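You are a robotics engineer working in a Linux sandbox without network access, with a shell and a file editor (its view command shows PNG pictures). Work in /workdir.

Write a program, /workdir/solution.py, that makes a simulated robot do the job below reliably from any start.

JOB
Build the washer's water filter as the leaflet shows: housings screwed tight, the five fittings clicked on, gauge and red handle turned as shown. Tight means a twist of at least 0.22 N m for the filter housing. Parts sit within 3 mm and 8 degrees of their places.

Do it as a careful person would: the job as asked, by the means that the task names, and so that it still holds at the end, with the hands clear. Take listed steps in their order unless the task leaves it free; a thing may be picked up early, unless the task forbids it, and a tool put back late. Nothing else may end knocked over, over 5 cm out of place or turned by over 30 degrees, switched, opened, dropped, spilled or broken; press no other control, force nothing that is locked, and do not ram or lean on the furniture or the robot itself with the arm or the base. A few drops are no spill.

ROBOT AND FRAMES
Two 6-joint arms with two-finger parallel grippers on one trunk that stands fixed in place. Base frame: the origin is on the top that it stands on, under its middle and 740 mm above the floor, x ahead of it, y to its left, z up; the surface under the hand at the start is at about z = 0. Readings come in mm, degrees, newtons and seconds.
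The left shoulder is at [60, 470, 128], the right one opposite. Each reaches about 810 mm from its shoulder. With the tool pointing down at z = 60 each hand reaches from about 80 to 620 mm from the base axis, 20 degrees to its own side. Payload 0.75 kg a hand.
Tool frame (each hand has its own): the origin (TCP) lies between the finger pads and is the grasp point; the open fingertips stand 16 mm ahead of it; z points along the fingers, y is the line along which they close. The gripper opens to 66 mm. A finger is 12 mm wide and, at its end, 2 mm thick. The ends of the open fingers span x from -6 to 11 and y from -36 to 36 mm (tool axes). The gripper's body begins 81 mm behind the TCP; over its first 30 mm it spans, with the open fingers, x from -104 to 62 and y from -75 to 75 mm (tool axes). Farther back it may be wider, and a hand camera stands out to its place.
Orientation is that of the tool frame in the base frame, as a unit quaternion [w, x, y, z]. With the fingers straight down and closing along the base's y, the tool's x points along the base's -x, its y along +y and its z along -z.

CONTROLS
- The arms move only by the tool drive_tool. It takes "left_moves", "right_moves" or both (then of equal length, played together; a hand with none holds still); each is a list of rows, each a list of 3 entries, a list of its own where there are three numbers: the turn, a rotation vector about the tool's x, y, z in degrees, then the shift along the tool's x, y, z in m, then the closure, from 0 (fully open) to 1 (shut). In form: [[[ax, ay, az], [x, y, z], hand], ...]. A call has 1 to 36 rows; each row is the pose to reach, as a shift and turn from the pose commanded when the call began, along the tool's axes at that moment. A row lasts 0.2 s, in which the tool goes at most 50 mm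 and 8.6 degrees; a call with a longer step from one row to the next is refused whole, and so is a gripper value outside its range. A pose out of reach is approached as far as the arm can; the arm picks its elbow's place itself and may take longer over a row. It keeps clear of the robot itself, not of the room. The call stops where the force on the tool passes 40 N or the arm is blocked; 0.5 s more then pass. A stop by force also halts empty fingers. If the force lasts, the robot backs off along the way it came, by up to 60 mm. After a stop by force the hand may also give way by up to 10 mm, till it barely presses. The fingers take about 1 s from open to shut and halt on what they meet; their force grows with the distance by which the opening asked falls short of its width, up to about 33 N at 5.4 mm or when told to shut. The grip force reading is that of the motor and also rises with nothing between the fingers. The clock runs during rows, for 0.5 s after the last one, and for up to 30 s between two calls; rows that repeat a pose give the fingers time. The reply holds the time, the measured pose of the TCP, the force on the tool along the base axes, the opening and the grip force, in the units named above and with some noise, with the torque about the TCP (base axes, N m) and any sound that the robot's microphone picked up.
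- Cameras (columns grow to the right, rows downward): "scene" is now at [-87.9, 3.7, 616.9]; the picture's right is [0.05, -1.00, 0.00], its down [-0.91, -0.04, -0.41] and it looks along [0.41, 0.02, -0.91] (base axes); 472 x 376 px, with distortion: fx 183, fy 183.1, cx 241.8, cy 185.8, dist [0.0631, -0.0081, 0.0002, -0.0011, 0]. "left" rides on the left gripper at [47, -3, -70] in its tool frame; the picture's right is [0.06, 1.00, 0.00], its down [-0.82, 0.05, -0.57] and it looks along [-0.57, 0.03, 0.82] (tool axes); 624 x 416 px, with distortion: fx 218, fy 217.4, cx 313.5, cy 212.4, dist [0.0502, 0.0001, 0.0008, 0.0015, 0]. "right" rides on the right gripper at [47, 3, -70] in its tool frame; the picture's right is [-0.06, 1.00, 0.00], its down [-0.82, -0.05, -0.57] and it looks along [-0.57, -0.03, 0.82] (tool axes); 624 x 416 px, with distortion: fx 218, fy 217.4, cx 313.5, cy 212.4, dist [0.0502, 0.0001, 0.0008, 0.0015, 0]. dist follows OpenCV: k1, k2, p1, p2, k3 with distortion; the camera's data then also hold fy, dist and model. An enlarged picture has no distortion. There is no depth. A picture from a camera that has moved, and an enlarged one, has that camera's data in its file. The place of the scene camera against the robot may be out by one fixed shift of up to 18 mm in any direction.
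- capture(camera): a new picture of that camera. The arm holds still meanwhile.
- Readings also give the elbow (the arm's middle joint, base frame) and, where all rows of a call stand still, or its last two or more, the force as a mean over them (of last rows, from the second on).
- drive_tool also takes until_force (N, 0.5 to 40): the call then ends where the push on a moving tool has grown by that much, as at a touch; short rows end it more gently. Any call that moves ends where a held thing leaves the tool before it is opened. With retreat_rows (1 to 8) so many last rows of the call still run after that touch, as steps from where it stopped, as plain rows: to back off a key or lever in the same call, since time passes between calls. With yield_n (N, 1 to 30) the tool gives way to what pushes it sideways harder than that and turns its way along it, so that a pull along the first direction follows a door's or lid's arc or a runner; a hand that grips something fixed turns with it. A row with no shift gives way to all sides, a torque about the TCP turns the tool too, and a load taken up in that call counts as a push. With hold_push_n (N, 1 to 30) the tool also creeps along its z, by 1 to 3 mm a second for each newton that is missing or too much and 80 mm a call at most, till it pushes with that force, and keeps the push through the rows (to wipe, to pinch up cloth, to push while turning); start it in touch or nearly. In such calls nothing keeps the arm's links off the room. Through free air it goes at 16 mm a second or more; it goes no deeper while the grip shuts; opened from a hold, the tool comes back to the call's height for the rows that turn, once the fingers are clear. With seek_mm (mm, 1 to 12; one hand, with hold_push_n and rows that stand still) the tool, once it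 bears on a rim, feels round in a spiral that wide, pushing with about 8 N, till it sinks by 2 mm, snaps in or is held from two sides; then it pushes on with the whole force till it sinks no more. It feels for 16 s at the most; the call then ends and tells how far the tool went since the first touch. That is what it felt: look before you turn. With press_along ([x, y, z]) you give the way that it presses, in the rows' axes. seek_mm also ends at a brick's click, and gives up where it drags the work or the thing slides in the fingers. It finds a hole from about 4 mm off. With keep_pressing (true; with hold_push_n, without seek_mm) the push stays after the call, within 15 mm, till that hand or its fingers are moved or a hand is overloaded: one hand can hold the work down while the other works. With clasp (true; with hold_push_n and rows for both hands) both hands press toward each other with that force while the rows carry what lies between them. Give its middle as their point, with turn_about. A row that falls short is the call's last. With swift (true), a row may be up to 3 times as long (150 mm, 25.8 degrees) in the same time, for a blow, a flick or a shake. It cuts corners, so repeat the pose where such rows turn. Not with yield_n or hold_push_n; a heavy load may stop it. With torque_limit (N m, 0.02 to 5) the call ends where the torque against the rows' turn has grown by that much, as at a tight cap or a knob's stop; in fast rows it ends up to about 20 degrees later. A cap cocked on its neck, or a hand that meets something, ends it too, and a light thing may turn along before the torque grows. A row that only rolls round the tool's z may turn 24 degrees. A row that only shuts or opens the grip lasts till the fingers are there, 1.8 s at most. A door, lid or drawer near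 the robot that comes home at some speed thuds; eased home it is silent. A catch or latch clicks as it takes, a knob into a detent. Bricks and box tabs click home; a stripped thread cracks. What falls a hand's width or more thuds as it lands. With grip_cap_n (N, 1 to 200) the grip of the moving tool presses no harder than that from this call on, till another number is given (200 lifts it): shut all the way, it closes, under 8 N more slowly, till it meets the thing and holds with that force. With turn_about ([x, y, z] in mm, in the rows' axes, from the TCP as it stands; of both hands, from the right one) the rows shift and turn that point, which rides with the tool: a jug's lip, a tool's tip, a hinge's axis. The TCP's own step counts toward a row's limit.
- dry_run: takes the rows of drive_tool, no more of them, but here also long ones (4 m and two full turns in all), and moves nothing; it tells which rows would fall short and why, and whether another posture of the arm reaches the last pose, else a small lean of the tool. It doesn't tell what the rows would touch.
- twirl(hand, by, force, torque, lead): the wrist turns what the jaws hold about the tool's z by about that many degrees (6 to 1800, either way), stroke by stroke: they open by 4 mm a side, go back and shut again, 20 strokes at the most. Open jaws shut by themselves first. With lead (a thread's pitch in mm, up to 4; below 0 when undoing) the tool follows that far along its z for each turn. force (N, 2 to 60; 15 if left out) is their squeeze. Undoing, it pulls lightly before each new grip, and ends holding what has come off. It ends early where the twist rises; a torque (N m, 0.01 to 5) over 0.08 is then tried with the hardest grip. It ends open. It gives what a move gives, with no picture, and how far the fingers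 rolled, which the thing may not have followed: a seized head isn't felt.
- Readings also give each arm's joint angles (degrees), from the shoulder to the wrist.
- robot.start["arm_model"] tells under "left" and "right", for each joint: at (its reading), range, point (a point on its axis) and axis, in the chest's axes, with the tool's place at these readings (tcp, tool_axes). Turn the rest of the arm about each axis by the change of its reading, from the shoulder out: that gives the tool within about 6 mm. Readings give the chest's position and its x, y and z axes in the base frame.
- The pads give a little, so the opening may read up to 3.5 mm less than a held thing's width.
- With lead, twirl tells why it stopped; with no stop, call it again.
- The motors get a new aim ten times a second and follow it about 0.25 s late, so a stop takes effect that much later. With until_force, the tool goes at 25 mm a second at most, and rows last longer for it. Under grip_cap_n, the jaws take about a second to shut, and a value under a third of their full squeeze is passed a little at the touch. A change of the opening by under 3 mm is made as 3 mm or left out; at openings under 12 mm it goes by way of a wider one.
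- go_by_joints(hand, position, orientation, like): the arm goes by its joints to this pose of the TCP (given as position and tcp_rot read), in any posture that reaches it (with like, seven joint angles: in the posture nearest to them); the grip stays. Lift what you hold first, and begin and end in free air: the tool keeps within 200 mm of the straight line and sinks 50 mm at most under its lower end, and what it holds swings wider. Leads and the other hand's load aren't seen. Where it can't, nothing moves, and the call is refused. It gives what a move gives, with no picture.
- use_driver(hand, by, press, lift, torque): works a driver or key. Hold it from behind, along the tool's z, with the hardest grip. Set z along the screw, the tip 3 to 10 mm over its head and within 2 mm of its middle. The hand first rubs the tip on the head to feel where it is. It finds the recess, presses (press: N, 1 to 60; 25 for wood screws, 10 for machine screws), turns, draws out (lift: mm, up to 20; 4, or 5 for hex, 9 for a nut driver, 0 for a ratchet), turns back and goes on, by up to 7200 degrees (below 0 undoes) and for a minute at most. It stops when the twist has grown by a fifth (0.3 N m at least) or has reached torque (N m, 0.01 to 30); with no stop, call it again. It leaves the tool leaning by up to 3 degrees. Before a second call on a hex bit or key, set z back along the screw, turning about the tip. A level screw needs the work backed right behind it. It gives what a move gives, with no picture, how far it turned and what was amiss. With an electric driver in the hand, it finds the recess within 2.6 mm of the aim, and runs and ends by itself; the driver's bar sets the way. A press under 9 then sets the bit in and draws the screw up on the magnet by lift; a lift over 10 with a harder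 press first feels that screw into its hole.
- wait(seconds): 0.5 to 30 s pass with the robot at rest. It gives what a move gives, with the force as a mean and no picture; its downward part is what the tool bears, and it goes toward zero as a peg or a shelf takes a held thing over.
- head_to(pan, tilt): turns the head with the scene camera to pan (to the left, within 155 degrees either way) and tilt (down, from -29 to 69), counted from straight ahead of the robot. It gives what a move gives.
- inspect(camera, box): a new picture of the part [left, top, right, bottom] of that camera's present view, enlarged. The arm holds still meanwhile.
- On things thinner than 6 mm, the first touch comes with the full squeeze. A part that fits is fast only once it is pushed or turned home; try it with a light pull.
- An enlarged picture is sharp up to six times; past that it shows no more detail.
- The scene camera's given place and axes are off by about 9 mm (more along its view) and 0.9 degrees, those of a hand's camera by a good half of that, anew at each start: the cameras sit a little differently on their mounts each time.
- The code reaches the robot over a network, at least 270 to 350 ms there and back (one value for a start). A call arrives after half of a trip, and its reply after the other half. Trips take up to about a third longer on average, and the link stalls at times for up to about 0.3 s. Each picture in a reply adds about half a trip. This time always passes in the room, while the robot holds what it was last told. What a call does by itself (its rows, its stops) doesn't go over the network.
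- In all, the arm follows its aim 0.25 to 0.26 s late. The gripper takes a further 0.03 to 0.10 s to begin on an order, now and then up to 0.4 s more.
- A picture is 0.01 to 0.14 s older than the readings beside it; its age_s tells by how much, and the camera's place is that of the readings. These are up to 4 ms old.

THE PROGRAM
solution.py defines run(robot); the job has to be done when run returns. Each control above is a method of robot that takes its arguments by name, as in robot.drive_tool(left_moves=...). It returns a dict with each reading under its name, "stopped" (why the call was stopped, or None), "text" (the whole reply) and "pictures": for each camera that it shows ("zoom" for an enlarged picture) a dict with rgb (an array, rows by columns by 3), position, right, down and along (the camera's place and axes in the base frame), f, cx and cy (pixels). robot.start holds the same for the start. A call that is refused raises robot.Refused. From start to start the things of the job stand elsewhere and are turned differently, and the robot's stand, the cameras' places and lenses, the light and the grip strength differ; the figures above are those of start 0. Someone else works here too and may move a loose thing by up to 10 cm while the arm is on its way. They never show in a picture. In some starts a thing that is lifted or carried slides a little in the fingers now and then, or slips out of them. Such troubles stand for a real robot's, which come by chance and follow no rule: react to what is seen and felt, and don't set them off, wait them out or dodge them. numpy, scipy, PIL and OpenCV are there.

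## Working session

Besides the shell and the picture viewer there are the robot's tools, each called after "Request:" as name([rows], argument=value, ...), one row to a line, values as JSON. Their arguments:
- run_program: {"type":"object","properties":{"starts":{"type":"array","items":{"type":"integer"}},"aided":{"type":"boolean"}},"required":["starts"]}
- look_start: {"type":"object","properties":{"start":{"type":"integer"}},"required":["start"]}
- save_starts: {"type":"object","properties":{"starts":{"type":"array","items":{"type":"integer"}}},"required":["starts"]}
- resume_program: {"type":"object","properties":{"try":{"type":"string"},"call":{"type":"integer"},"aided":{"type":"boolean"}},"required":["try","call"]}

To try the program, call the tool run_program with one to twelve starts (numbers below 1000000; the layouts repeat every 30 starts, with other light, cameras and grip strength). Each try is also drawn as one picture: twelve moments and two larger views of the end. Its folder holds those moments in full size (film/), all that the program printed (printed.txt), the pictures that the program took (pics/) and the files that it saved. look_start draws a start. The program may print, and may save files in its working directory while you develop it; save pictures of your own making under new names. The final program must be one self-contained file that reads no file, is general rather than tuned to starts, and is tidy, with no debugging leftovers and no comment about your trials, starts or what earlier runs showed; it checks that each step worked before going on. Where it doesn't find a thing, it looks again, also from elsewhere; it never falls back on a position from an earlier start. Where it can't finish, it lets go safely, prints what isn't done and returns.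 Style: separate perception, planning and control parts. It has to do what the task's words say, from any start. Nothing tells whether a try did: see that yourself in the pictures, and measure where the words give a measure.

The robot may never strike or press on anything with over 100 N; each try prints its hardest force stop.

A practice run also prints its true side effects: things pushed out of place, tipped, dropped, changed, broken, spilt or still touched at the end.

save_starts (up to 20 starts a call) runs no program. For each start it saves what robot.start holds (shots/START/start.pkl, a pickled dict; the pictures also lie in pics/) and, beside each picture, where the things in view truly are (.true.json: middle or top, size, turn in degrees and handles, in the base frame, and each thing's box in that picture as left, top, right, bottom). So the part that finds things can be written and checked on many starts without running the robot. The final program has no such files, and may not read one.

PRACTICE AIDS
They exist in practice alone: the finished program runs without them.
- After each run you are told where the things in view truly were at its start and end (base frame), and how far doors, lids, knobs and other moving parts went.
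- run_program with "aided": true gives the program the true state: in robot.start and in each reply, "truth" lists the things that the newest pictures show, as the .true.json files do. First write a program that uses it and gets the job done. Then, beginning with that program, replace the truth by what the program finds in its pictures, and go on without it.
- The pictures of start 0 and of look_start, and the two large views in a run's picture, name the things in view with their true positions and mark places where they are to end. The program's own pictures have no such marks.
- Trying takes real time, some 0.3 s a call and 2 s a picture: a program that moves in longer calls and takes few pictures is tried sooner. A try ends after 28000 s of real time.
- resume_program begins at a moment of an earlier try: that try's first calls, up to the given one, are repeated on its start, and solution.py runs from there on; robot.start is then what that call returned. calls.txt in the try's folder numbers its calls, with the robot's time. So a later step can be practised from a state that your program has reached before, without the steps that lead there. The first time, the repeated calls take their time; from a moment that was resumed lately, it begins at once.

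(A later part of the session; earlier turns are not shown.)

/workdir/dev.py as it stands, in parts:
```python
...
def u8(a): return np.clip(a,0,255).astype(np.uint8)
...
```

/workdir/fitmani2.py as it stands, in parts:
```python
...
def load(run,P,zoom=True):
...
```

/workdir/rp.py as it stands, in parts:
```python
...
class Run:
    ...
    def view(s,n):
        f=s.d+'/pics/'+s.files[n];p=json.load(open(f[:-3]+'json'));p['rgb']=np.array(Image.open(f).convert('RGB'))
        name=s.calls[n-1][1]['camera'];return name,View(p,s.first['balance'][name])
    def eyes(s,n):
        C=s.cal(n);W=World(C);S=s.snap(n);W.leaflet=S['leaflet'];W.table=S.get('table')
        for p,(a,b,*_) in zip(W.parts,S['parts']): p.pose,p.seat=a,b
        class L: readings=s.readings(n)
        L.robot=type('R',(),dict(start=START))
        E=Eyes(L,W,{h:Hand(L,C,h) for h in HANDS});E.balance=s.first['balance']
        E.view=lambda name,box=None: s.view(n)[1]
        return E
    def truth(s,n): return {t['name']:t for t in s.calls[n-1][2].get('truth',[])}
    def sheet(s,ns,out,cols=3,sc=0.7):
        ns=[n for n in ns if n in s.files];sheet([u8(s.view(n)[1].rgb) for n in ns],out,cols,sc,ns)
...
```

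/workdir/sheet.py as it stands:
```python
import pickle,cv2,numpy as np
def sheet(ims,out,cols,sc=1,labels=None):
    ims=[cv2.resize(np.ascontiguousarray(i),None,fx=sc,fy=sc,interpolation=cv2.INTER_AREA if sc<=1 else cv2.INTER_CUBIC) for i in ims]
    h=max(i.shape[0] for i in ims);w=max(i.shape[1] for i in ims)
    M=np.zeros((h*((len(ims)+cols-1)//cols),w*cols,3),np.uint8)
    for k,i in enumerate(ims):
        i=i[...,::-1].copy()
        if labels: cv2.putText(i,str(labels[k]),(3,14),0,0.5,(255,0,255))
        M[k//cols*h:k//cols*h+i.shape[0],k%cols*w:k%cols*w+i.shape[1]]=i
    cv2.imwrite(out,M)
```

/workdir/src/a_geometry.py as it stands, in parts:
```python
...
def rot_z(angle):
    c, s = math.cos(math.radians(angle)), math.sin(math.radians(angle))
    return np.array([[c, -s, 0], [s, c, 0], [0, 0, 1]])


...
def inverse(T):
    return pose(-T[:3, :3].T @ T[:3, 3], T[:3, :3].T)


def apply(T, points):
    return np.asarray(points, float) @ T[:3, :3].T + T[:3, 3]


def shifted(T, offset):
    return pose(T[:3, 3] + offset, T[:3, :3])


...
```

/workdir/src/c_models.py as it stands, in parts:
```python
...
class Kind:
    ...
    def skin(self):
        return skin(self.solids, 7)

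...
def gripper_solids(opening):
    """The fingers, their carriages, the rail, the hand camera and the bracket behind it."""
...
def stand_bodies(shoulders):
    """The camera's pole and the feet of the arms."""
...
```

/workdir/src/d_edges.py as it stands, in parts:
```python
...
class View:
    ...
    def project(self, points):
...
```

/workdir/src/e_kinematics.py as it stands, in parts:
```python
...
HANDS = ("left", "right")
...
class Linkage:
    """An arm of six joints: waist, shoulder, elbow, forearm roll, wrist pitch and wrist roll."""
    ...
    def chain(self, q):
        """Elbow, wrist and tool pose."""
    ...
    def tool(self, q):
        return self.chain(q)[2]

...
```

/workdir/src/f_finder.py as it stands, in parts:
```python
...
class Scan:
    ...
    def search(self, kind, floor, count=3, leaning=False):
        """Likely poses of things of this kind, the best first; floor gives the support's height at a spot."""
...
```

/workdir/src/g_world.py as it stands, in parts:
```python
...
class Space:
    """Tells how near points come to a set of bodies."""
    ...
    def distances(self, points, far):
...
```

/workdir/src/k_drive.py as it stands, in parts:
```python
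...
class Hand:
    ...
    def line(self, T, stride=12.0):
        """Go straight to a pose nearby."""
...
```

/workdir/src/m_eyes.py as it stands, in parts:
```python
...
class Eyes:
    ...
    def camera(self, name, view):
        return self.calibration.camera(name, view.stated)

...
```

```bash
cd /workdir && cat > t8.py <<'E'
from dev import *
import re,collections
START=pickle.load(open('/workdir/shots/0/start.pkl','rb'))
D=pickle.load(open('runs/019_start0/dry.pkl','rb'))
arms={h:Linkage(START,h) for h in HANDS}
why=collections.Counter();good=[];bad=[]
for h,path,txt in D:
    if 'every row' in txt: why['ok']+=1;good.append((h,path[-1]));continue
    m=re.search(r'\(row (\d+): ([^;]*); short by ([\d.]+) mm and ([\d.]+)',txt)
    if not m: why[txt[:60]]+=1;continue
    why[m.group(2)]+=1
    k=int(m.group(1))
    if 'body' in m.group(2): bad.append((h,path[k-1],float(m.group(3)),k,path[k-2]))
print(why)
def feats(h,q):
    a=arms[h];e,w,T=a.chain(q);S=a.shoulder
    return np.array([np.linalg.norm((T[:3,3]-S)[:2]),T[2,3],np.linalg.norm((w-S)[:2]),w[2],np.linalg.norm(T[:2,3]),np.linalg.norm(w[:2]),T[2,2]])
if __name__=='__main__':
    for h,q,s,k,_ in bad[:60]: print(h,k,s,q.round(),feats(h,q).round(1))
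E
python3 t8.py
```

```text
Counter({'ok': 459, 'joint 6 at its end (1 is at the shoulder)': 185, "the arm would meet the robot's body": 106})
left 34 4.0 [ 76. -22. 146.  -5.  74. -19.] [128.   69.8 191.5 258.4 366.7 303.6  -0.9]
left 19 14.0 [ 91.  10.  92.   0.  73. -67.] [425.6 157.5 403.2 356.3  67.2  84.   -1. ]
left 31 8.0 [ 87.  25.  89.  18.  68. 104.] [456.8  62.8 456.3 254.5  33.2  88.4  -1. ]
left 32 5.0 [   9.  -22.  150.    6.   62. -144.] [145.3  47.1 180.5 242.9 473.4 501.7  -1. ]
left 22 9.0 [ -53.  -25.  145.   22.   79. -149.] [146.1  98.1 185.7 274.  560.8 641.6  -0.9]
left 35 3.0 [ 66. -43. 152. -12.  69.  53.] [137.2  95.6 124.  291.9 393.2 373.1  -1. ]
left 24 12.0 [ 43. -39. 153. -20.  78. -61.] [119.2  94.3 131.5 279.4 487.2 411.8  -0.9]
left 34 3.0 [ 17. -79. 163. -16.  70.  32.] [115.1 103.6  15.4 276.  517.4 471.4  -0.9]
left 28 3.0 [ 93.  34.  61.   0.  84. 106.] [521.5 118.3 516.5 318.3  62.6  58.8  -1. ]
left 26 5.0 [ 87.  16. 102.  14.  66.  33.] [397.9  67.7 404.4 262.7  81.6 104.5  -1. ]
left 28 6.0 [ 97.  17.  78.   1.  78. 145.] [468.7 176.6 443.3 374.9   5.6  31.1  -1. ]
left 30 4.0 [138. -31. 147. -19.  73. 110.] [151.9  94.3 166.3 282.5 331.6 365.2  -0.9]
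left 25 4.0 [100.  23.  87. -41. 112.  97.] [354.5 169.2 454.7 273.4 168.3  32.   -0.5]
left 29 7.0 [146. -16. 140.  -7.  81.  68.] [144.1  85.9 222.9 267.6 373.8 366.2  -0.9]
left 20 15.0 [ 97.  17.  75.   0.  82. -25.] [466.5 182.9 446.7 381.9   9.   27.6  -1. ]
left 26 10.0 [  3. -39. 156.   6.  59. -40.] [141.9  64.4 124.5 262.9 485.9 497.9  -1. ]
left 28 11.0 [ 42. -58. 157. -22.  82.  50.] [102.7 102.9  73.2 288.8 504.5 436.8  -0.9]
left 34 5.0 [ 60. -54. 150.   0.  84.  73.] [ 92.5 122.7  92.2 322.7 404.2 404.5  -1. ]
left 34 2.0 [ 101.    1.  134. -106.   45.   21.] [425.1 142.9 275.6 215.4 127.7 199.6  -0.4]
left 26 9.0 [102.  27.  68. -45.  79.  -9.] [532.2 198.5 488.8 339.7 111.7  39.1  -0.7]
left 24 6.0 [ 59. -35. 152.   0.  59. -78.] [156.3  70.3 145.2 270.  363.4 370.2  -1. ]
left 23 9.0 [105.   3.  98. -49.  51.  78.] [487.3 237.3 371.1 363.1  57.9 115.6  -0.6]
left 19 3.0 [103.  20.  75. -32.  74.  67.] [509.9 198.6 456.7 365.8  62.9  47.1  -0.8]
left 17 6.0 [103.  11.  78.  -6.  92. 157.] [413.9 217.9 416.2 416.9  63.6  72.2  -1. ]
left 25 7.0 [ 82. -37. 154.   0.  61. 142.] [144.6  68.6 135.2 268.4 336.7 345.4  -1. ]
left 24 7.0 [ 43. -46. 152.   2.  69. -66.] [133.2  98.1 114.2 297.2 404.4 417.   -1. ]
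left 29 6.0 [ 95. -26. 147.  -7.  71.  74.] [139.7  74.2 179.2 268.5 338.7 294.9  -1. ]
left 31 6.0 [ 75.   2. 145.  34.  76.  47.] [163.5  46.6 232.9 174.2 323.8 272.4  -0.6]
left 28 10.0 [ -2. -35. 154.   0.  59. -37.] [143.7  59.8 138.8 259.8 517.2 515.1  -1. ]
left 28 5.0 [ 21. -32. 156.  31.  98. 101.] [103.5 121.7 142.1 248.  370.3 462.4  -0.6]
left 26 13.0 [-23. -44. 152.   0.  70. -55.] [127.6  94.1 119.9 294.  548.8 543.7  -1. ]
left 30 4.0 [ 90.  36.  51.   9. 100. 124.] [500.6 159.2 522.7 355.2  41.6  81.   -1. ]
left 29 5.0 [ 82. -33. 146.  -0.  77. -71.] [128.7  97.8 164.3 294.6 351.7 318.3  -1. ]
left 27 6.0 [ 89.  12.  99.   0.  68. -44.] [407.8 103.7 401.5 303.6  90.   94.4  -1. ]
left 21 7.0 [ 82.  31.  71.  31. 101. -14.] [437.9 134.1 499.7 289.1  38.  130.3  -0.8]
left 29 8.0 [ 60. -35. 151.   0.  62. -73.] [150.2  73.7 146.4 273.7 365.5 367.9  -1. ]
left 29 3.0 [-90. -72. 157.  32. 103. -64.] [104.7 137.1  30.5 305.1 499.1 504.1  -0.8]
left 25 9.0 [101.  13.  87.   0.  78.  18.] [429.  157.5 419.6 357.3  51.7  59.9  -1. ]
left 34 4.0 [131. -52. 151.   0.  80. 138.] [ 98.5 111.1  98.2 311.1 395.9 396.2  -1. ]
left 19 11.0 [ 88.  15.  84.  17.  67. 117.] [481.7 167.5 431.2 354.3  21.7  81.3  -0.9]
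left 25 4.0 [ 76. -25. 147.  17.  72.  89.] [149.1  80.2 183.3 266.7 324.8 309.5  -0.9]
left 31 9.0 [ -13.  -46.  152.    0.   73. -168.] [117.7  96.3 115.8 296.2 527.  526.   -1. ]
left 25 13.0 [103. -36. 153.  -0.  61. -50.] [149.6  71.7 140.5 271.5 325.  334.2  -1. ]
left 33 4.0 [ 28. -44. 152.   0.  72. 167.] [120.   92.5 119.3 292.5 446.  446.1  -1. ]
left 27 7.0 [ 73. -43. 155. -29.  74.  17.] [140.1  98.7 116.  274.8 437.6 371.4  -0.9]
left 21 12.0 [ 99.  16.  78.   0.  81. -11.] [454.9 181.3 437.5 380.5  24.4  39.4  -1. ]
left 28 3.0 [-95. -36. 165.  54.  75.  34.] [172.5  96.2 105.7 216.7 593.8 577.7  -0.6]
left 23 12.0 [104.  20.  83. -14.  98. 127.] [384.2 140.9 452.5 321.8  89.6  59.2  -0.9]
left 29 5.0 [ 13.  -6. 140. -17.  81. -55.] [148.6  66.8 243.8 226.5 534.6 508.9  -0.8]
left 19 15.0 [102.  19.  68. -26.  99.  46.] [439.3 227.  455.1 404.9  65.6  41.1  -0.9]
left 24 11.0 [107. -62. 155. -19.  81. 125.] [105.6 115.9  61.3 304.1 382.8 413.6  -0.9]
left 29 10.0 [ 47. -46. 156.   0.  69. 167.] [111.5  78.1 107.7 278.1 411.8 413.6  -1. ]
left 29 4.0 [102. -31. 149.  -6.  63.  91.] [157.   75.2 160.  274.3 317.  314.7  -1. ]
left 26 5.0 [ 85. -35. 156.   8.  52.  42.] [160.6  58.1 133.4 255.2 313.9 344.8  -1. ]
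left 25 7.0 [ 94.  17.  92. -18.  70.  44.] [440.9 106.4 430.6 297.7  89.8  49.   -1. ]
left 21 17.0 [ 95.  15.  78.   0.  81. 172.] [453.4 183.3 435.9 382.5  27.3  41.8  -1. ]
left 22 19.0 [110. -18. 148. -22.  76. 124.] [138.2  72.  194.5 241.2 346.8 287.   -0.8]
left 14 11.0 [102.   7.  68.  -5.  92. -55.] [432.7 304.4 384.9 498.1  44.5  94.4  -1. ]
left 30 6.0 [ 40. -28. 153.   0.  55.  45.] [159.9  50.2 157.1 250.2 409.7 410.3  -1. ]
left 26 3.0 [ 28. -39. 150.   0.  67. 116.] [147.5  92.3 139.7 292.1 443.4 443.8  -1. ]
```

```bash
cd /workdir && cat > t9.py <<'E'
from t8 import *
stand=stand_bodies([a.shoulder for a in arms.values()])
names=['foot','pole','Lbase','Lcol','Lbox','Rbase','Rcol','Rbox']
def gaps(h,q):
    e,w,T=arms[h].chain(q);out=[]
    S=gripper_solids(40)
    groups={'fing':skin(S[:2],6),'carr':skin(S[2:4],8),'rail':skin(S[4:6],10),'cam':skin(S[6:7],8),'brk':skin(S[7:],10),'wrist':np.linspace((0,0,-135),(0,0,-200),4)}
    res={}
    for g,p in groups.items():
        P=apply(T,p)
        for n,b in zip(names,stand): res[g,n.lstrip('LR')if n[0] in 'LR' else n]=min(res.get((g,n.lstrip('LR')),999),Space([b]).distances(P,200).min()-(44 if g=='wrist' else 0))
    return res
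def near(h,q): return np.linalg.norm((arms[h].tool(q)[:3,3]-arms[h].shoulder)[:2])<280
for lab,sel in (('shoulder',True),('centre',False)):
    print(lab)
    B=[]
    for h,q,s,k,_ in bad:
        if near(h,q)==sel:
            r=gaps(h,q);ks=sorted(r,key=r.get)[:2];B.append((round(r[ks[0]]+0*s),s,ks[0],ks[1],round(r[ks[1]])))
    for b in sorted(B)[-22:]: print('  bad',b)
    G=[]
    for h,q in good:
        if near(h,q)==sel:
            r=gaps(h,q);ks=sorted(r,key=r.get)[:2];G.append((round(r[ks[0]]),ks[0]))
    print('  good',sorted(G)[:25])
E
python3 t9.py
```

```text
Counter({'ok': 459, 'joint 6 at its end (1 is at the shoulder)': 185, "the arm would meet the robot's body": 106})
shoulder
  bad (10, 6.0, ('brk', 'col'), ('rail', 'col'), 14)
  bad (10, 9.0, ('brk', 'col'), ('rail', 'col'), 17)
  bad (11, 3.0, ('cam', 'col'), ('fing', 'col'), 13)
  bad (11, 4.0, ('rail', 'col'), ('carr', 'col'), 24)
  bad (11, 4.0, ('rail', 'col'), ('carr', 'col'), 25)
  bad (11, 6.0, ('rail', 'col'), ('carr', 'col'), 19)
  bad (11, 9.0, ('carr', 'col'), ('fing', 'col'), 11)
  bad (12, 3.0, ('rail', 'col'), ('carr', 'col'), 12)
  bad (15, 6.0, ('rail', 'col'), ('fing', 'base'), 30)
  bad (15, 9.0, ('fing', 'col'), ('carr', 'col'), 15)
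  bad (16, 4.0, ('cam', 'col'), ('fing', 'col'), 32)
  bad (16, 4.0, ('fing', 'col'), ('carr', 'col'), 17)
  bad (16, 5.0, ('brk', 'col'), ('fing', 'base'), 18)
  bad (17, 5.0, ('rail', 'col'), ('fing', 'col'), 20)
  bad (17, 9.0, ('fing', 'base'), ('rail', 'col'), 26)
  bad (18, 7.0, ('fing', 'box'), ('carr', 'box'), 33)
  bad (18, 9.0, ('rail', 'col'), ('carr', 'col'), 20)
  bad (24, 5.0, ('fing', 'col'), ('fing', 'base'), 41)
  bad (27, 3.0, ('rail', 'col'), ('cam', 'col'), 30)
  bad (31, 4.0, ('wrist', 'col'), ('cam', 'col'), 32)
  bad (34, 6.0, ('rail', 'col'), ('fing', 'base'), 36)
  bad (40, 5.0, ('fing', 'base'), ('rail', 'col'), 41)
  good [(-26, ('brk', 'col')), (-22, ('fing', 'col')), (-17, ('fing', 'col')), (-13, ('fing', 'col')), (-12, ('rail', 'col')), (-11, ('cam', 'col')), (-10, ('fing', 'col')), (-7, ('fing', 'col')), (-6, ('rail', 'col')), (-5, ('rail', 'col')), (-5, ('wrist', 'col')), (-4, ('fing', 'col')), (-3, ('fing', 'col')), (-1, ('rail', 'col')), (0, ('cam', 'col')), (3, ('carr', 'col')), (4, ('fing', 'col')), (5, ('brk', 'col')), (5, ('fing', 'col')), (5, ('wrist', 'box')), (6, ('brk', 'col')), (6, ('cam', 'col')), (7, ('fing', 'col')), (8, ('brk', 'col')), (8, ('rail', 'col'))]
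centre
  bad (-23, 21.0, ('brk', 'pole'), ('wrist', 'pole'), 42)
  bad (-22, 11.0, ('brk', 'pole'), ('fing', 'pole'), 30)
  bad (-22, 14.0, ('brk', 'pole'), ('fing', 'foot'), 29)
  bad (-21, 11.0, ('fing', 'pole'), ('cam', 'pole'), 0)
  bad (-18, 7.0, ('rail', 'pole'), ('fing', 'foot'), 1)
  bad (-18, 8.0, ('brk', 'pole'), ('wrist', 'pole'), 4)
  bad (-18, 15.0, ('fing', 'pole'), ('carr', 'pole'), -18)
  bad (-17, 6.0, ('cam', 'pole'), ('wrist', 'pole'), 10)
  bad (-17, 12.0, ('rail', 'pole'), ('carr', 'pole'), -14)
  bad (-16, 6.0, ('fing', 'pole'), ('cam', 'pole'), -14)
  bad (-15, 17.0, ('rail', 'pole'), ('fing', 'pole'), -13)
  bad (-14, 15.0, ('fing', 'pole'), ('carr', 'pole'), -14)
  bad (-12, 5.0, ('fing', 'pole'), ('carr', 'pole'), -12)
  bad (-11, 7.0, ('fing', 'pole'), ('carr', 'pole'), -3)
  bad (-11, 15.0, ('rail', 'pole'), ('fing', 'pole'), -7)
  bad (-10, 9.0, ('brk', 'pole'), ('rail', 'pole'), -9)
  bad (-9, 3.0, ('fing', 'pole'), ('carr', 'pole'), -9)
  bad (-9, 9.0, ('wrist', 'pole'), ('cam', 'pole'), 22)
  bad (-6, 4.0, ('fing', 'pole'), ('rail', 'pole'), -4)
  bad (-6, 5.0, ('rail', 'pole'), ('carr', 'foot'), -3)
  bad (-4, 9.0, ('fing', 'pole'), ('carr', 'pole'), 20)
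  bad (39, 2.0, ('brk', 'pole'), ('brk', 'foot'), 45)
  good [(-19, ('brk', 'pole')), (-13, ('cam', 'pole')), (-10, ('rail', 'pole')), (-8, ('fing', 'foot')), (-8, ('fing', 'pole')), (-2, ('brk', 'pole')), (-1, ('cam', 'pole')), (0, ('cam', 'foot')), (1, ('rail', 'pole')), (2, ('cam', 'pole')), (11, ('rail', 'pole')), (12, ('rail', 'pole')), (13, ('rail', 'foot')), (14, ('rail', 'pole')), (16, ('fing', 'pole')), (17, ('rail', 'foot')), (22, ('rail', 'pole')), (23, ('fing', 'foot')), (25, ('brk', 'pole')), (25, ('rail', 'pole')), (29, ('rail', 'foot')), (29, ('rail', 'pole')), (29, ('rail', 'pole')), (30, ('cam', 'foot')), (32, ('rail', 'foot'))]
```

```bash
cd /workdir && cat > t9.py <<'E'
from t8 import *
import matplotlib
E
python3 t9.py 2>&1 | tail -1; cat > t9.py <<'E'
from t8 import *
def near(h,q): return np.linalg.norm((arms[h].tool(q)[:3,3]-arms[h].shoulder)[:2])<290
S=gripper_solids(40)
P0=np.concatenate([skin(S[:4],8),skin(S[4:],10)])
# all rows before the first short one are good too
G=[];B=[]
for h,path,txt in D:
    m=re.search(r'\(row (\d+): ([^;]*); short by ([\d.]+) mm and ([\d.]+)',txt)
    k=int(m.group(1)) if m else 37
    if 'REFUSED' in txt: continue
    G+=[(h,q) for q in path[max(8,k-4):k-1] if near(h,q)][-1:]
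    if m and 'body' in m.group(2) and near(h,path[k-1]): B.append((h,path[k-1],float(m.group(3))))
print(len(G),len(B))
def local(h,q):
    a=arms[h];return (apply(a.tool(q),P0)-a.shoulder*[1,1,0])@rot_z(a.sense*q[0])
im=np.full((900,1400,3),255,np.uint8)
def px(p,o): return (int(o+2*p[0]),int(850-2*p[1]))
for h,q in G:
    for p in local(h,q):
        if abs(p[1])<30: cv2.circle(im,px(p[[0,2]],100),1,(0,160,0),-1)
        if 40<p[2]<130: cv2.circle(im,(int(900+2*p[0]),int(450-2*p[1])),1,(0,160,0),-1)
for h,q,s in B:
    L=local(h,q);p=L[np.argmin(np.hypot(L[:,0],L[:,1])+5*np.maximum(L[:,2]-170,0))]
    cv2.circle(im,px(p[[0,2]],100),4,(255,0,0),-1);cv2.circle(im,(int(900+2*p[0]),int(450-2*p[1])),4,(255,0,0),-1)
cv2.line(im,(100,0),(100,900),(0,0,0));cv2.line(im,(300,0),(300,900),(0,0,0));cv2.line(im,(0,594),(700,594),(0,0,0));cv2.circle(im,(900,450),150,(0,0,0))
cv2.imwrite('v/a.png',im[...,::-1])
print('bad elbow',np.sort([q[2] for _,q,_ in B]).round()[:20]);print('good elbow',np.sort([q[2] for _,q in G]).round()[-60:])
def tip(h,q):
    a=arms[h];T=a.tool(q);return np.linalg.norm((T[:3,3]-a.shoulder)[:2]),np.linalg.norm((apply(T,(0,0,-90))-a.shoulder)[:2]),T[2,3]
for h,q,s in sorted(B,key=lambda b:-min(tip(*b[:2])[:2]))[:25]: print(h,q.round(),s,np.round(tip(h,q)))
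E
python3 t9.py
```

```text
ModuleNotFoundError: No module named 'matplotlib'
Counter({'ok': 459, 'joint 6 at its end (1 is at the shoulder)': 185, "the arm would meet the robot's body": 106})
457 71
bad elbow [137. 140. 140. 140. 145. 145. 146. 146. 146. 147. 147. 147. 147. 148. 148. 149. 149. 149. 150. 150.]
good elbow [151. 152. 152. 152. 152. 152. 152. 152. 152. 152. 152. 152. 152. 153. 153. 153. 153. 153. 153. 153. 154. 154. 154. 154. 154. 154. 154. 154. 155. 155. 155. 155. 155. 156. 156. 156. 156. 156. 156. 156. 156. 157. 157.
 157. 158. 158. 159. 160. 160. 160. 161. 161. 161. 162. 162. 162. 162. 163. 165. 171.]
right [ 23. -15. 154.  45.  35. 144.] 3.0 [237. 207.  30.]
right [  1. -21. 157.  15.  27. 129.] 6.0 [219. 191.  26.]
right [132. -22. 153.   0.  49. 135.] 3.0 [169. 169.  31.]
right [ 74. -16. 161. -60.  56.  80.] 4.0 [204. 166.  51.]
left [ 75.   2. 145.  34.  76.  47.] 6.0 [163. 182.  47.]
left [ 40. -28. 153.   0.  55.  45.] 6.0 [160. 159.  50.]
left [102. -31. 149.  -6.  63.  91.] 4.0 [157. 158.  75.]
right [-15. -29. 164.  59.  52.  26.] 10.0 [202. 156.  63.]
right [ 35. -30. 151.  -4.  60.  61.] 7.0 [156. 157.  64.]
right [ 84. -32. 153.  17.  59.  28.] 3.0 [161. 153.  67.]
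right [ 21.   2. 149.  35.  72. -88.] 3.0 [152. 167.  33.]
left [138. -31. 147. -19.  73. 110.] 4.0 [152. 155.  94.]
left [ 59. -35. 152.   0.  59. -78.] 6.0 [156. 151.  70.]
left [ 76. -25. 147.  17.  72.  89.] 4.0 [149. 161.  80.]
left [ 13.  -6. 140. -17.  81. -55.] 5.0 [149. 188.  67.]
left [ 60. -35. 151.   0.  62. -73.] 8.0 [150. 148.  74.]
left [ 85. -35. 156.   8.  52.  42.] 5.0 [161. 148.  58.]
right [125. -18. 148.  -2.  64.  46.] 9.0 [147. 168.  45.]
left [ -53.  -25.  145.   22.   79. -149.] 9.0 [146. 158.  98.]
left [103. -36. 153.  -0.  61. -50.] 13.0 [150. 146.  72.]
left [   9.  -22.  150.    6.   62. -144.] 5.0 [145. 161.  47.]
left [146. -16. 140.  -7.  81.  68.] 7.0 [144. 179.  86.]
left [ 28. -39. 150.   0.  67. 116.] 3.0 [147. 144.  92.]
left [ -2. -35. 154.   0.  59. -37.] 10.0 [144. 141.  60.]
left [ 82. -37. 154.   0.  61. 142.] 7.0 [145. 140.  69.]
```

View /workdir/v/a.png

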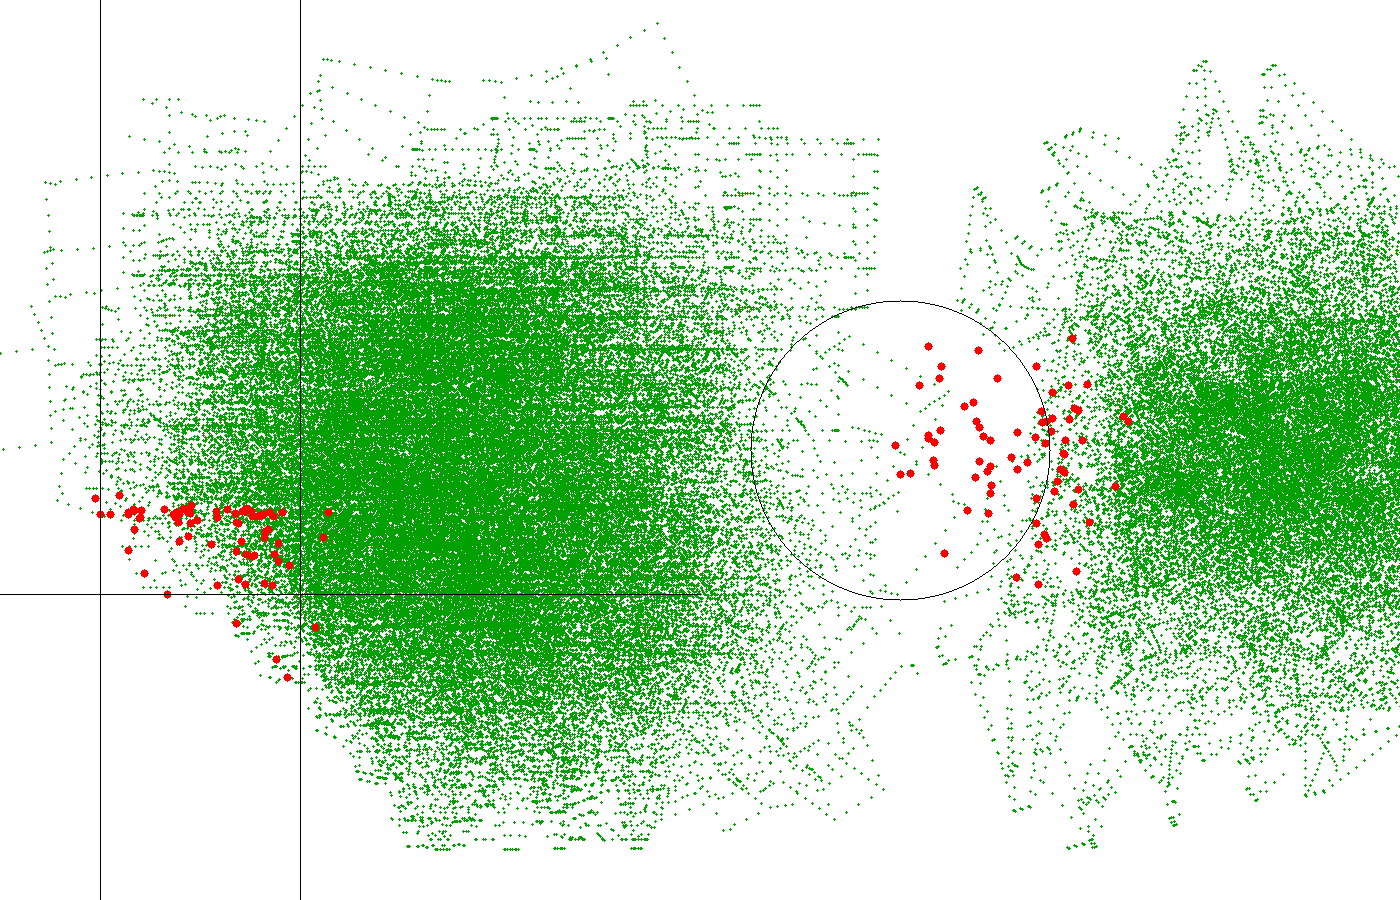

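```bash
cd /workdir && cat >> t9.py <<'E'
im=np.full((900,1400,3),255,np.uint8)
def seg(h,q):
    a=arms[h];e,w,T=a.chain(q);P=np.concatenate([np.linspace(apply(T,(0,0,16)),w,12),np.linspace(w,e,8)])-a.shoulder*[1,1,0]
    return np.stack([np.hypot(P[:,0],P[:,1]),P[:,2]],1)
for o,(L,c) in enumerate(((G,(0,160,0)),(B,(255,0,0)))):
    for x in L:
        cv2.polylines(im,[np.array([px(p,50+700*o) for p in seg(*x[:2])[:14]])],False,c,1)
for o in (0,700):
    for r in range(0,300,50): cv2.line(im,(o+50+2*r,0),(o+50+2*r,900),(0,0,0))
for z in range(0,450,50): cv2.line(im,(0,850-2*z),(1400,850-2*z),(0,0,0))
cv2.imwrite('v/a.png',im[...,::-1])
E
python3 t9.py >/dev/null
```

```text
(no output)
```

View /workdir/v/a.png

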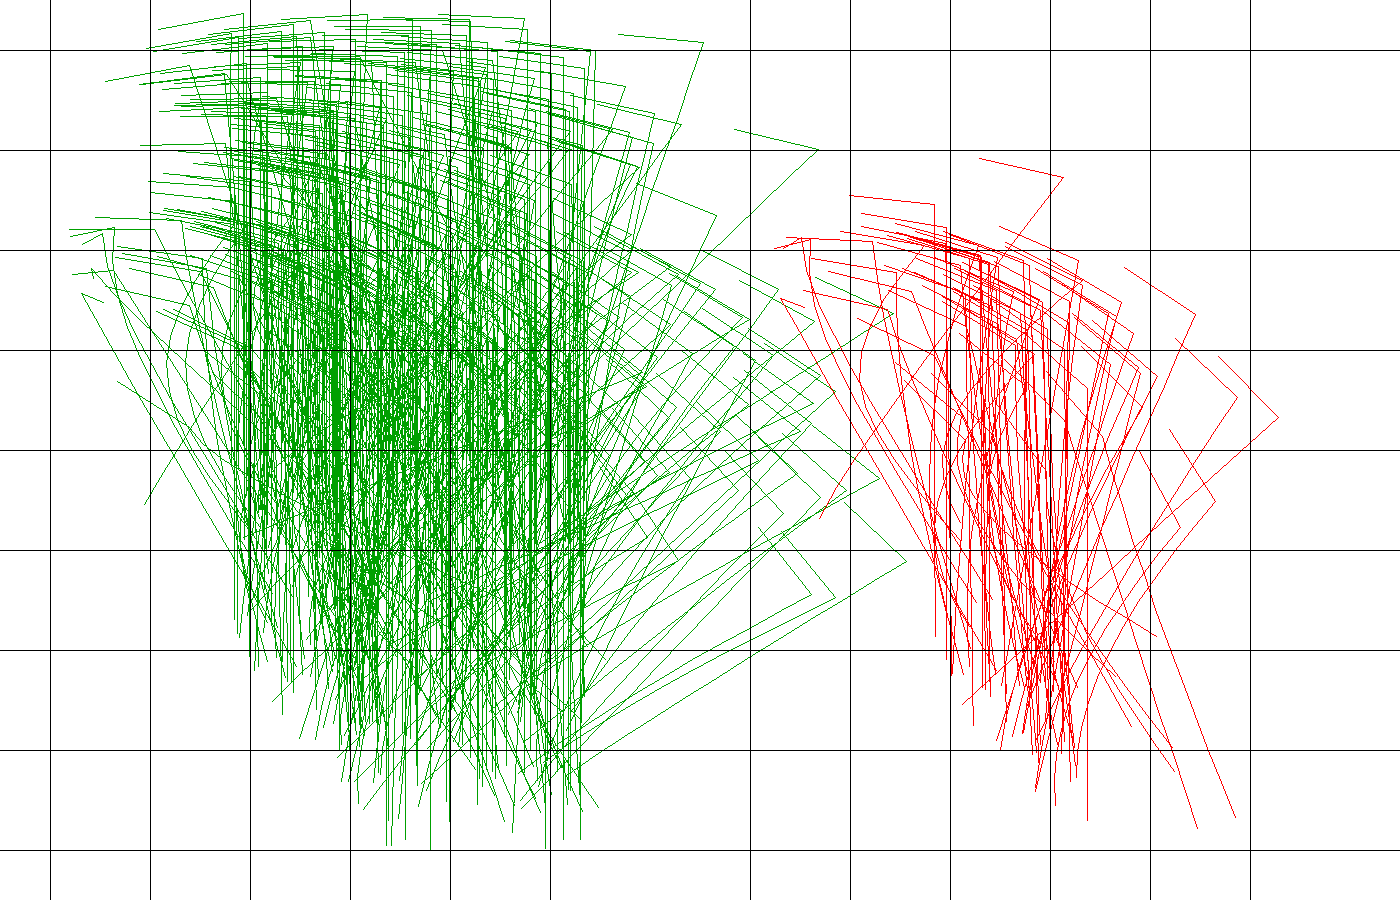

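```bash
cd /workdir && cat >> t9.py <<'E'
def loc(h,q): a=arms[h];return shifted(a.tool(q),-a.shoulder*[1,1,0])
TG=np.array([loc(h,q) for h,q in G]);TB=np.array([loc(h,q) for h,q,_ in B]);sb=np.array([s for *_,s in B])
res=[]
for s0 in range(-160,20,10):
  for s1 in range(s0,30,20):
    for hh in range(-60,140,10):
      for x in (-30,0,30):
        def d(T):
            P=T[:,None,:3,3]+np.linspace(s0,s1,6)[None,:,None]*T[:,None,:3,2]+x*T[:,None,:3,0]
            return np.linalg.norm(np.stack([np.hypot(P[...,0],P[...,1]),np.maximum(P[...,2]-hh,0)],-1),axis=-1).min(1)
        b,g=d(TB)+sb*0.7,d(TG);res.append(((g<b.max()).sum(),round(b.std(),1),s0,s1,hh,x,round(b.max()),round(b.min()),round(g.min())))
for r in sorted(res)[:8]: print('RES',r)
for r in sorted(res,key=lambda r:r[1])[:4]: print('RES',r)
E
python3 t9.py | grep RES
```

```text
RES (np.int64(138), np.float64(15.0), -130, -90, 70, 0, 210, 133, 133)
RES (np.int64(139), np.float64(15.0), -150, -90, 70, 0, 211, 133, 133)
RES (np.int64(139), np.float64(15.0), -110, -90, 70, 0, 211, 133, 133)
RES (np.int64(140), np.float64(22.4), -70, -70, 70, -30, 208, 113, 115)
RES (np.int64(141), np.float64(16.3), -160, -100, 80, 0, 212, 129, 129)
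RES (np.int64(141), np.float64(16.3), -140, -100, 80, 0, 212, 129, 129)
RES (np.int64(141), np.float64(16.3), -120, -100, 80, 0, 212, 129, 129)
RES (np.int64(141), np.float64(16.3), -100, -100, 80, 0, 212, 129, 129)
RES (np.int64(158), np.float64(12.0), -160, -60, 10, 0, 236, 170, 170)
RES (np.int64(158), np.float64(12.0), -140, -60, 10, 0, 236, 170, 170)
RES (np.int64(158), np.float64(12.0), -120, -60, 10, 0, 236, 170, 170)
RES (np.int64(158), np.float64(12.0), -100, -60, 10, 0, 236, 170, 170)
```

```bash
cd /workdir && for s in 1 2 3 4; do echo "--- $s"; awk '/== valve/{p=1} /== bleed/{p=0} p' runs/018_start$s/log.txt | grep -E "==|move|part|searched|held|gripped|TROUBLE|put down|seated|found" | cut -c1-150 | head -42; done
```

```text
--- 1
 105 == valve handle (-66.0, -36.0) attempt 0
 105  move valve handle right lean -102 cost 9.1 -> 90
 109     part [(513, 0.43, 0.77)] [-1.68  0.    1.15 -0.04 -0.92 -1.98] err [-4.  -0.9 -0.4] tilt 90/89
 112     part [(530, 0.45, 0.67)] [-0.19  0.42 -0.26  0.24  0.26 -2.17] err [-3.9 -0.6 -0. ] tilt 90/90
 117   gripped F [0.8, -0.9, 5.0] Tz 0.02 w 22.8 32.8
 119     held 0.65 99 [  1.04  -5.97   3.01 -10.69  -1.67   0.5 ] g [-4.09 -1.03 15.61]
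 119   put down at [  72.95 -112.53   12.  ] 90
 123     held 0.65 98 [ 0.16 -0.06 -0.05 -0.02 -0.06  0.03] g [-4.14 -1.19 15.67]
 133     part [(603, 0.47, 0.73)] [ 0.03 -0.76  8.97  0.35 10.5  -1.13] err [-2.4  0.3 -0.9] tilt 122/90
 133  move valve handle right lean 48 cost 9.7 -> 0
 136     part [(685, 0.61, 0.59)] [-1.52 -1.72 -1.06  0.06  0.    1.88] err [-2.6  2.1 -2.6] tilt 122/90
 139     part [(678, 0.58, 0.54)] [ 0.23  1.02  0.21 -0.07 -1.12  9.36] err [-2.8  2.  -1.6] tilt 122/90
 144   gripped F [-4.9, 1.7, 9.2] Tz -0.19 w 47.9 32.9
 146     held 0.4 64 [-0.35  0.69 -0.43  0.08  0.01 -0.04] g [18.22 -0.04 29.03]
 146   put down at [ 30. 210.   0.] 0
 151     held 0.44 55 [ 1.13  7.78  0.06 16.79 -1.33 -1.42] g [23.42  1.06 23.23]
 160     part [(119, 0.28, 0.98)] [  2.38   3.23  -0.46  -0.01  -0.02 -11.32] err [-5.4  2.5 -0.5] tilt 0/0
 160  move valve handle left lean 0 cost 3.8 -> None
 165     part [(307, 0.36, 0.79)] [-0.71  3.25 -2.32 -0.21  0.01 -1.05] err [-3.7 -0.4 -2.8] tilt 0/0
 168     part [(220, 0.27, 0.67)] [ 0.62 -0.01 -0.71  0.13  0.04  0.58] err [-4.3 -0.6 -3.5] tilt 0/0
 172   gripped F [1.5, -0.7, 7.5] Tz 0.06 w 22.4 33.0
 172 TROUBLE the fingers closed to 22.4 mm on the valve handle
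 186 == valve handle (-66.0, -36.0) attempt 1
 186  move valve handle left lean 0 cost 3.8 -> None
 189     part [(274, 0.33, 0.7)] [-0.67  0.06 -1.77 -0.03 -0.02 -0.92] err [-4.3 -0.4 -2.9] tilt 0/0
 192     part [(221, 0.27, 0.66)] [-0.05 -0.21 -0.54  0.02 -0.03 -0.07] err [-4.3 -0.7 -3.4] tilt 0/0
 195   gripped F [0.4, -0.3, 13.4] Tz 0.01 w 8.9 32.9
 197     held 0.74 76 [-1.34 -0.62  0.27  0.01 -0.07  0.2 ] g [ 2.31  0.39 38.65]
 199     held 0.64 68 [ 0.07  0.01 -0.12 -0.02  0.05  0.16] g [ 2.38  0.37 38.76]
 201     held 0.64 64 [-0.04 -0.    0.35  0.01  0.03  0.01] g [ 2.34  0.38 38.41]
 218     seated 0.59 82 [-0.35  0.05 -2.09 -0.04 -0.2  -0.78] TRUE xy [-0.2  0.7] z [38.0, 68.0] yaw -1 tilt 0 mani [217.0, -10.0] -97.0
--- 2
 124 == valve handle (-66.0, -36.0) attempt 0
 124  move valve handle right lean -48 cost 11.5 -> 0
 129     part [(301, 0.25, 0.75)] [ 0.11 -0.24 -4.12 -0.39  0.51  1.24] err [-7.   5.3 -1.4] tilt 90/89
 132     part [(177, 0.18, 0.79)] [ 0.04  0.34  0.39  0.21  0.19 -0.18] err [-6.7  5.1 -1.2] tilt 90/89
 136   gripped F [-1.7, -0.4, 5.9] Tz -0.02 w 47.0 31.3
 138     held 0.52 85 [ 0.05  0.67  1.28  0.27 -0.01 -0.02] g [-14.52   0.01  22.91]
 138   put down at [  90. -120.    0.] 0
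 142     held 0.69 108 [-0.04  0.12  0.16  0.13  0.03  0.  ] g [-14.48   0.05  22.71]
 151     part [(211, 0.26, 0.81)] [ 0.64 -0.04 -2.69  0.01  0.03  0.81] err [-4.7  3.2 -2.7] tilt 0/0
 151  move valve handle right lean 0 cost 4.5 -> None
 154     part [(419, 0.52, 0.68)] [-1.93  0.84 -0.77 -0.05  0.1  -0.59] err [-4.5  1.2 -3.5] tilt 0/0
 157     part [(438, 0.54, 0.55)] [-0.17 -0.09 -0.01 -0.32  0.12 -0.37] err [-4.4  1.  -3.5] tilt 0/0
 160   gripped F [1.8, 4.6, 13.8] Tz -0.02 w 22.4 31.0
 160 TROUBLE the fingers closed to 22.4 mm on the valve handle
 174 == valve handle (-66.0, -36.0) attempt 1
 174  move valve handle right lean 0 cost 4.5 -> None
 177     part [(421, 0.52, 0.61)] [-0.3   0.28 -1.82  0.01  0.08 -0.58] err [-4.4  1.8 -2.9] tilt 0/0
 180     part [(446, 0.55, 0.61)] [-0.18 -0.07 -0.04 -0.18  0.07 -0.4 ] err [-4.3  1.7 -2.9] tilt 0/0
 183   gripped F [-0.2, 2.1, 9.5] Tz -0.06 w 22.4 31.4
 183 TROUBLE the fingers closed to 22.4 mm on the valve handle
 197 == valve handle (-66.0, -36.0) attempt 2
 197  move valve handle right lean 0 cost 4.5 -> None
 200     part [(424, 0.53, 0.65)] [-0.5   0.32 -1.68  0.01  0.1  -0.93] err [-4.6  1.6 -2.7] tilt 0/0
 203     part [(457, 0.57, 0.6)] [ 0.02 -0.19 -0.44 -0.42  0.06 -0.26] err [-4.5  1.7 -3.2] tilt 0/0
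 206   gripped F [-0.8, -1.4, 7.8] Tz 0.01 w 22.4 31.2
 206 TROUBLE the fingers closed to 22.4 mm on the valve handle
 342 == valve handle (-66.0, -36.0) attempt 0
 342  move valve handle right lean 0 cost 4.5 -> None
 344     part [(424, 0.53, 0.66)] [-0.81  0.38 -2.48  0.03  0.1  -1.21] err [-4.3  1.2 -3.5] tilt 0/0
 347     part [(448, 0.56, 0.57)] [-0.1   0.07  0.27 -0.17  0.07  0.37] err [-4.4  1.1 -3.3] tilt 0/0
 350   gripped F [-0.9, -4.6, 6.0] Tz 0.03 w 22.4 30.6
 350 TROUBLE the fingers closed to 22.4 mm on the valve handle
 364 == valve handle (-66.0, -36.0) attempt 1
 364  move valve handle right lean 0 cost 4.5 -> None
 367     part [(420, 0.52, 0.63)] [-0.9   0.22 -2.01  0.02  0.07 -0.52] err [-4.4  1.3 -3.2] tilt 0/0
 370     part [(442, 0.54, 0.64)] [-0.03  0.23 -0.28 -0.23  0.08 -0.43] err [-4.6  1.2 -3.4] tilt 0/0
 373   gripped F [0.6, 5.2, 12.2] Tz -0.02 w 22.4 31.2
 373 TROUBLE the fingers closed to 22.4 mm on the valve handle
 387 == valve handle (-66.0, -36.0) attempt 2
 387  move valve handle right lean 0 cost 4.5 -> None
 390     part [(402, 0.5, 0.64)] [-0.56  0.58 -1.87  0.05  0.07 -1.3 ] err [-4.4  1.1 -3. ] tilt 0/0
 393     part [(451, 0.56, 0.54)] [-0.6   0.07 -0.1  -0.16  0.09  0.15] err [-4.2  0.5 -3.1] tilt 0/0
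--- 3
 126 == valve handle (-66.0, -36.0) attempt 0
 126  move valve handle right lean 102 cost 7.0 -> 90
 129     part [(584, 0.5, 0.72)] [ 1.93 -1.4   1.13  0.41 -0.18 -3.6 ] err [ 2.6 -1.1 -2.1] tilt 90/90
 132     part [(460, 0.43, 0.54)] [ 0.23 -0.53  1.4   0.06 -1.12 -1.29] err [ 3.4 -1.  -2.6] tilt 94/90
 135   gripped F [-1.8, 2.5, 13.2] Tz -0.02 w 21.0 32.9
 137     held 0.28 30 [ 0.26  0.24 15.98  9.9  -0.01 -0.  ] g [-3.48  0.25  9.87]
 137   put down at [ 67.47 137.05  12.  ] 90
 141     held 0.31 37 [ 0.2   2.73 16.64 13.11  0.05 -0.01] g [-4.65  0.21  7.57]
 148     part [(274, 0.23, 0.2)] [ -0.25  -2.93 -11.96  -0.     3.81   3.78] err [ 6.3 -5.  -2.9] tilt 121/89
 148     searched 274 0.23 0.2 [ -0.25  -2.93 -11.96  -0.     3.81   3.78] err [ 6.3 -5.  -2.9] tilt 121/89
 148 TROUBLE the valve handle is not where it was
 161     found valve handle 90 [ 64. 143.   4.] 643 0.56 0.83 err [ 5.8 -0.5 -7.5] tilt 121/124
 161 == valve handle (-66.0, -36.0) attempt 1
 161  move valve handle left lean -102 cost 7.2 -> 90
 164     part [(427, 0.33, 0.72)] [ 4.67  3.19 -4.47 -4.73  0.49  1.42] err [ 2.2 -4.  -1.4] tilt 121/119
 167     part [(458, 0.37, 0.61)] [-0.25  0.6   0.26  0.79 -0.01  2.22] err [ 2.2 -3.5 -1.2] tilt 121/120
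 170   gripped F [-0.1, -1.8, 8.8] Tz 0.1 w 22.5 33.1
 172     held 0.52 105 [-0.71  0.3  -0.12 -0.08  0.27 -0.04] g [-5.42  0.67  4.89]
 172   put down at [ 67.47 137.05  12.  ] 90
 175     held 0.56 105 [-0.04  0.08  0.03 -0.07  0.05 -0.01] g [-5.37  0.71  4.81]
 184     part [(409, 0.35, 0.73)] [ 1.87 -2.23  1.07  0.29 -1.4  10.51] err [ 2.4 -2.  -2.3] tilt 90/90
 184 TROUBLE neither hand can take the valve handle
 196 == valve handle (-66.0, -36.0) attempt 2
 198     found valve handle 90 [ 58. 151.  10.] 472 0.37 0.84 err [ 2.6 -2.  -2.4] tilt 90/90
 198  move valve handle left lean -45 cost 9.1 -> 0
 200     part [(505, 0.42, 0.76)] [  3.05   0.94  -1.57  -0.09  -0.44 -13.41] err [ 0.8 -4.9 -1.5] tilt 90/90
 200 TROUBLE neither hand can take the valve handle
 361 == valve handle (-66.0, -36.0) attempt 0
 365     found valve handle 90 [ 57. 151.  10.] 488 0.38 0.82 err [ 2.1 -1.9 -2.2] tilt 90/90
 365  move valve handle left lean 48 cost 9.3 -> 0
 368     part [(393, 0.35, 0.76)] [ 1.75 -0.28 -0.87 -0.22 -0.72 -7.23] err [ 1.2 -3.4 -2.4] tilt 90/89
 371     part [(428, 0.36, 0.85)] [ 0.05  0.28  0.26 -0.44  0.18 -4.21] err [ 0.9 -3.2 -2.1] tilt 90/89
 374   gripped F [-2.3, 3.4, 12.7] Tz -0.25 w 46.8 32.5
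 376     held 0.78 128 [ 0.24  1.06 -0.14 -0.26  0.29  0.17] g [16.93  0.02 27.96]
 376   put down at [ 60. 180.   0.] 0
 380     held 0.66 110 [ 0.29 -0.06 -1.98 -0.03 -0.23 -0.1 ] g [18.33  0.28 29.37]
 388     part [(795, 0.52, 0.74)] [-0.27 -1.32 -2.17 -0.02 -0.05 -0.14] err [ 2.6 -3.5 -2.2] tilt 0/0
 388  move valve handle left lean 0 cost 3.4 -> None
 391     part [(414, 0.51, 0.57)] [ 0.48  0.49 -0.98  0.17  0.01  0.27] err [ 2.2 -3.  -3.2] tilt 0/0
 394     part [(268, 0.33, 0.51)] [-0.15  0.15  0.5  -0.    0.03  0.34] err [ 2.  -3.2 -2.7] tilt 0/0
 394     searched 268 0.33 0.51 [-0.15  0.15  0.5  -0.    0.03  0.34] err [ 2.  -3.2 -2.7] tilt 0/0
 398   gripped F [-1.7, -0.4, 17.6] Tz 0.01 w 9.0 32.5
--- 4
 104 == valve handle (-66.0, -36.0) attempt 0
 104  move valve handle right lean 90 cost 6.9 -> 90
 109     part [(539, 0.47, 0.67)] [-6.1  -2.91  2.86 -0.08  1.2   1.96] err [ 3.4 -2.2 -3.9] tilt 90/89
 112     part [(586, 0.51, 0.66)] [ 0.35 -0.12 -0.26  0.11  0.02 -0.05] err [ 3.7 -1.9 -4. ] tilt 90/89
 115   gripped F [2.4, 1.1, 7.2] Tz 0.01 w 46.9 29.1
 117     held 0.76 162 [-0.29  0.85 -0.56  0.34  0.03 -0.02] g [27.09 -0.25  7.28]
 117   put down at [  30.   -284.95   12.  ] 90
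 121     held 0.74 157 [ 0.14  0.38 -0.06  0.26 -0.05  0.07] g [27.15 -0.1   6.89]
 129     part [(755, 0.65, 0.7)] [-3.07 -1.44 -1.46  0.02  0.38 13.58] err [ 2.1  2.3 -1.4] tilt 90/89
 129 TROUBLE neither hand can take the valve handle
 141 == valve handle (-66.0, -36.0) attempt 1
 141 TROUBLE neither hand can take the valve handle
 150 == valve handle (-66.0, -36.0) attempt 2
 150 TROUBLE neither hand can take the valve handle
 308 == valve handle (-66.0, -36.0) attempt 0
 308 TROUBLE neither hand can take the valve handle
 320 == valve handle (-66.0, -36.0) attempt 1
 320 TROUBLE neither hand can take the valve handle
 329 == valve handle (-66.0, -36.0) attempt 2
 329 TROUBLE neither hand can take the valve handle
 338 == collar (-88.0, 28.0) attempt 0
 338  move collar left lean 0 cost 5.8 -> None
 340     part [(565, 0.66, 0.69)] [ 0.3  -0.4   0.1   0.05 -0.05 -0.  ] err [2.6 0.2 0.1] tilt 0/0
 343     part [(573, 0.67, 0.74)] [-0.11  0.03 -0.24  0.02 -0.02 -0.  ] err [ 2.5  0.2 -0.2] tilt 0/0
 347   gripped F [-0.7, -3.3, 8.8] Tz -0.06 w 3.6 29.7
 349     held 0.91 205 [-0.27  2.67 -0.47 -0.14  0.43 -0.32] g [  3.91 -24.56  18.95]
 351     held 0.84 190 [ 0.   -0.01  0.01  0.01  0.3   0.  ] g [  3.9  -24.56  18.94]
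 353     held 0.85 192 [-0.01 -0.02 -0.03 -0.01  0.13  0.  ] g [  3.88 -24.58  18.97]
 359     seated 0.81 96 [ 0.44  0.44  1.08  1.35  0.16 -0.  ] TRUE xy [-0.8  0.4] z [34.0, 43.0] yaw -104 tilt 0 mani [147.0, -10.0] -95.0
 359 == collar (0.0, 28.0) attempt 0
 359  move collar right lean 0 cost 5.8 -> None
 364     part [(608, 0.64, 0.71)] [-0.93 -1.78 -1.68  0.01  0.06 -0.  ] err [ 3.9 -0.1 -1.1] tilt 0/0
 367     part [(561, 0.66, 0.71)] [-0.41  0.2  -0.32  0.04  0.07  0.03] err [ 3.5  0.1 -1.4] tilt 0/0
 370   gripped F [2.4, 3.3, 8.1] Tz -0.01 w 3.4 29.0
 372     held 0.9 183 [-0.06 -0.66 -0.08  0.43  0.17  0.07] g [ 3.21 24.58 19.29]
 374     held 0.89 178 [ 0.06  0.03 -0.01 -0.17  0.1  -0.01] g [ 3.14 24.56 19.3 ]
 376     held 0.89 180 [ 0.    0.03 -0.07  0.03  0.01 -0.  ] g [ 3.12 24.57 19.36]
 385     seated 0.89 92 [ 0.42  0.04  0.73 -0.86  0.4   0.  ] TRUE xy [-0.4  0.1] z [34.0, 43.0] yaw -89 tilt 0 mani [147.0, -10.0] -95.0
 385 == collar (88.0, 28.0) attempt 0
 385  move collar left lean 0 cost 6.6 -> None
 389     part [(683, 0.75, 0.74)] [-0.11 -0.56 -0.48  0.05  0.01  0.06] err [2.4 0.6 0. ] tilt 0/0
 392     part [(692, 0.8, 0.78)] [ 0.12 -0.2  -0.18  0.01 -0.01 -0.  ] err [ 2.5  0.4 -0.1] tilt 0/0
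```

```bash
cd /workdir && cat > t10.py <<'E'
from rp import *
ims=[]
for run,n in (('018_start1',168),('018_start2',157),('018_start3',394),('018_start1',197),('018_start1',218),('018_start1',112),('018_start4',112),('018_start3',371),('018_start4',117)):
    R=Run(run);E=R.eyes(n);name,v=R.view(n);cam=E.camera(name,v);t=R.truth(n)['valve handle']
    c=apply(inverse(cam),t['centre']);p=v.project(c);h=int(42*v.f[0]/np.linalg.norm(c))
    M=np.array([[200/h,0,200-p[0]*200/h],[0,200/h,200-p[1]*200/h]])
    ims.append(cv2.warpAffine(u8(v.rgb*1.25),M,(400,400),flags=cv2.INTER_CUBIC))
sheet(ims,'v/a.png',3,1.0,list(range(9)))
E
python3 t10.py
```

```text
(no output)
```

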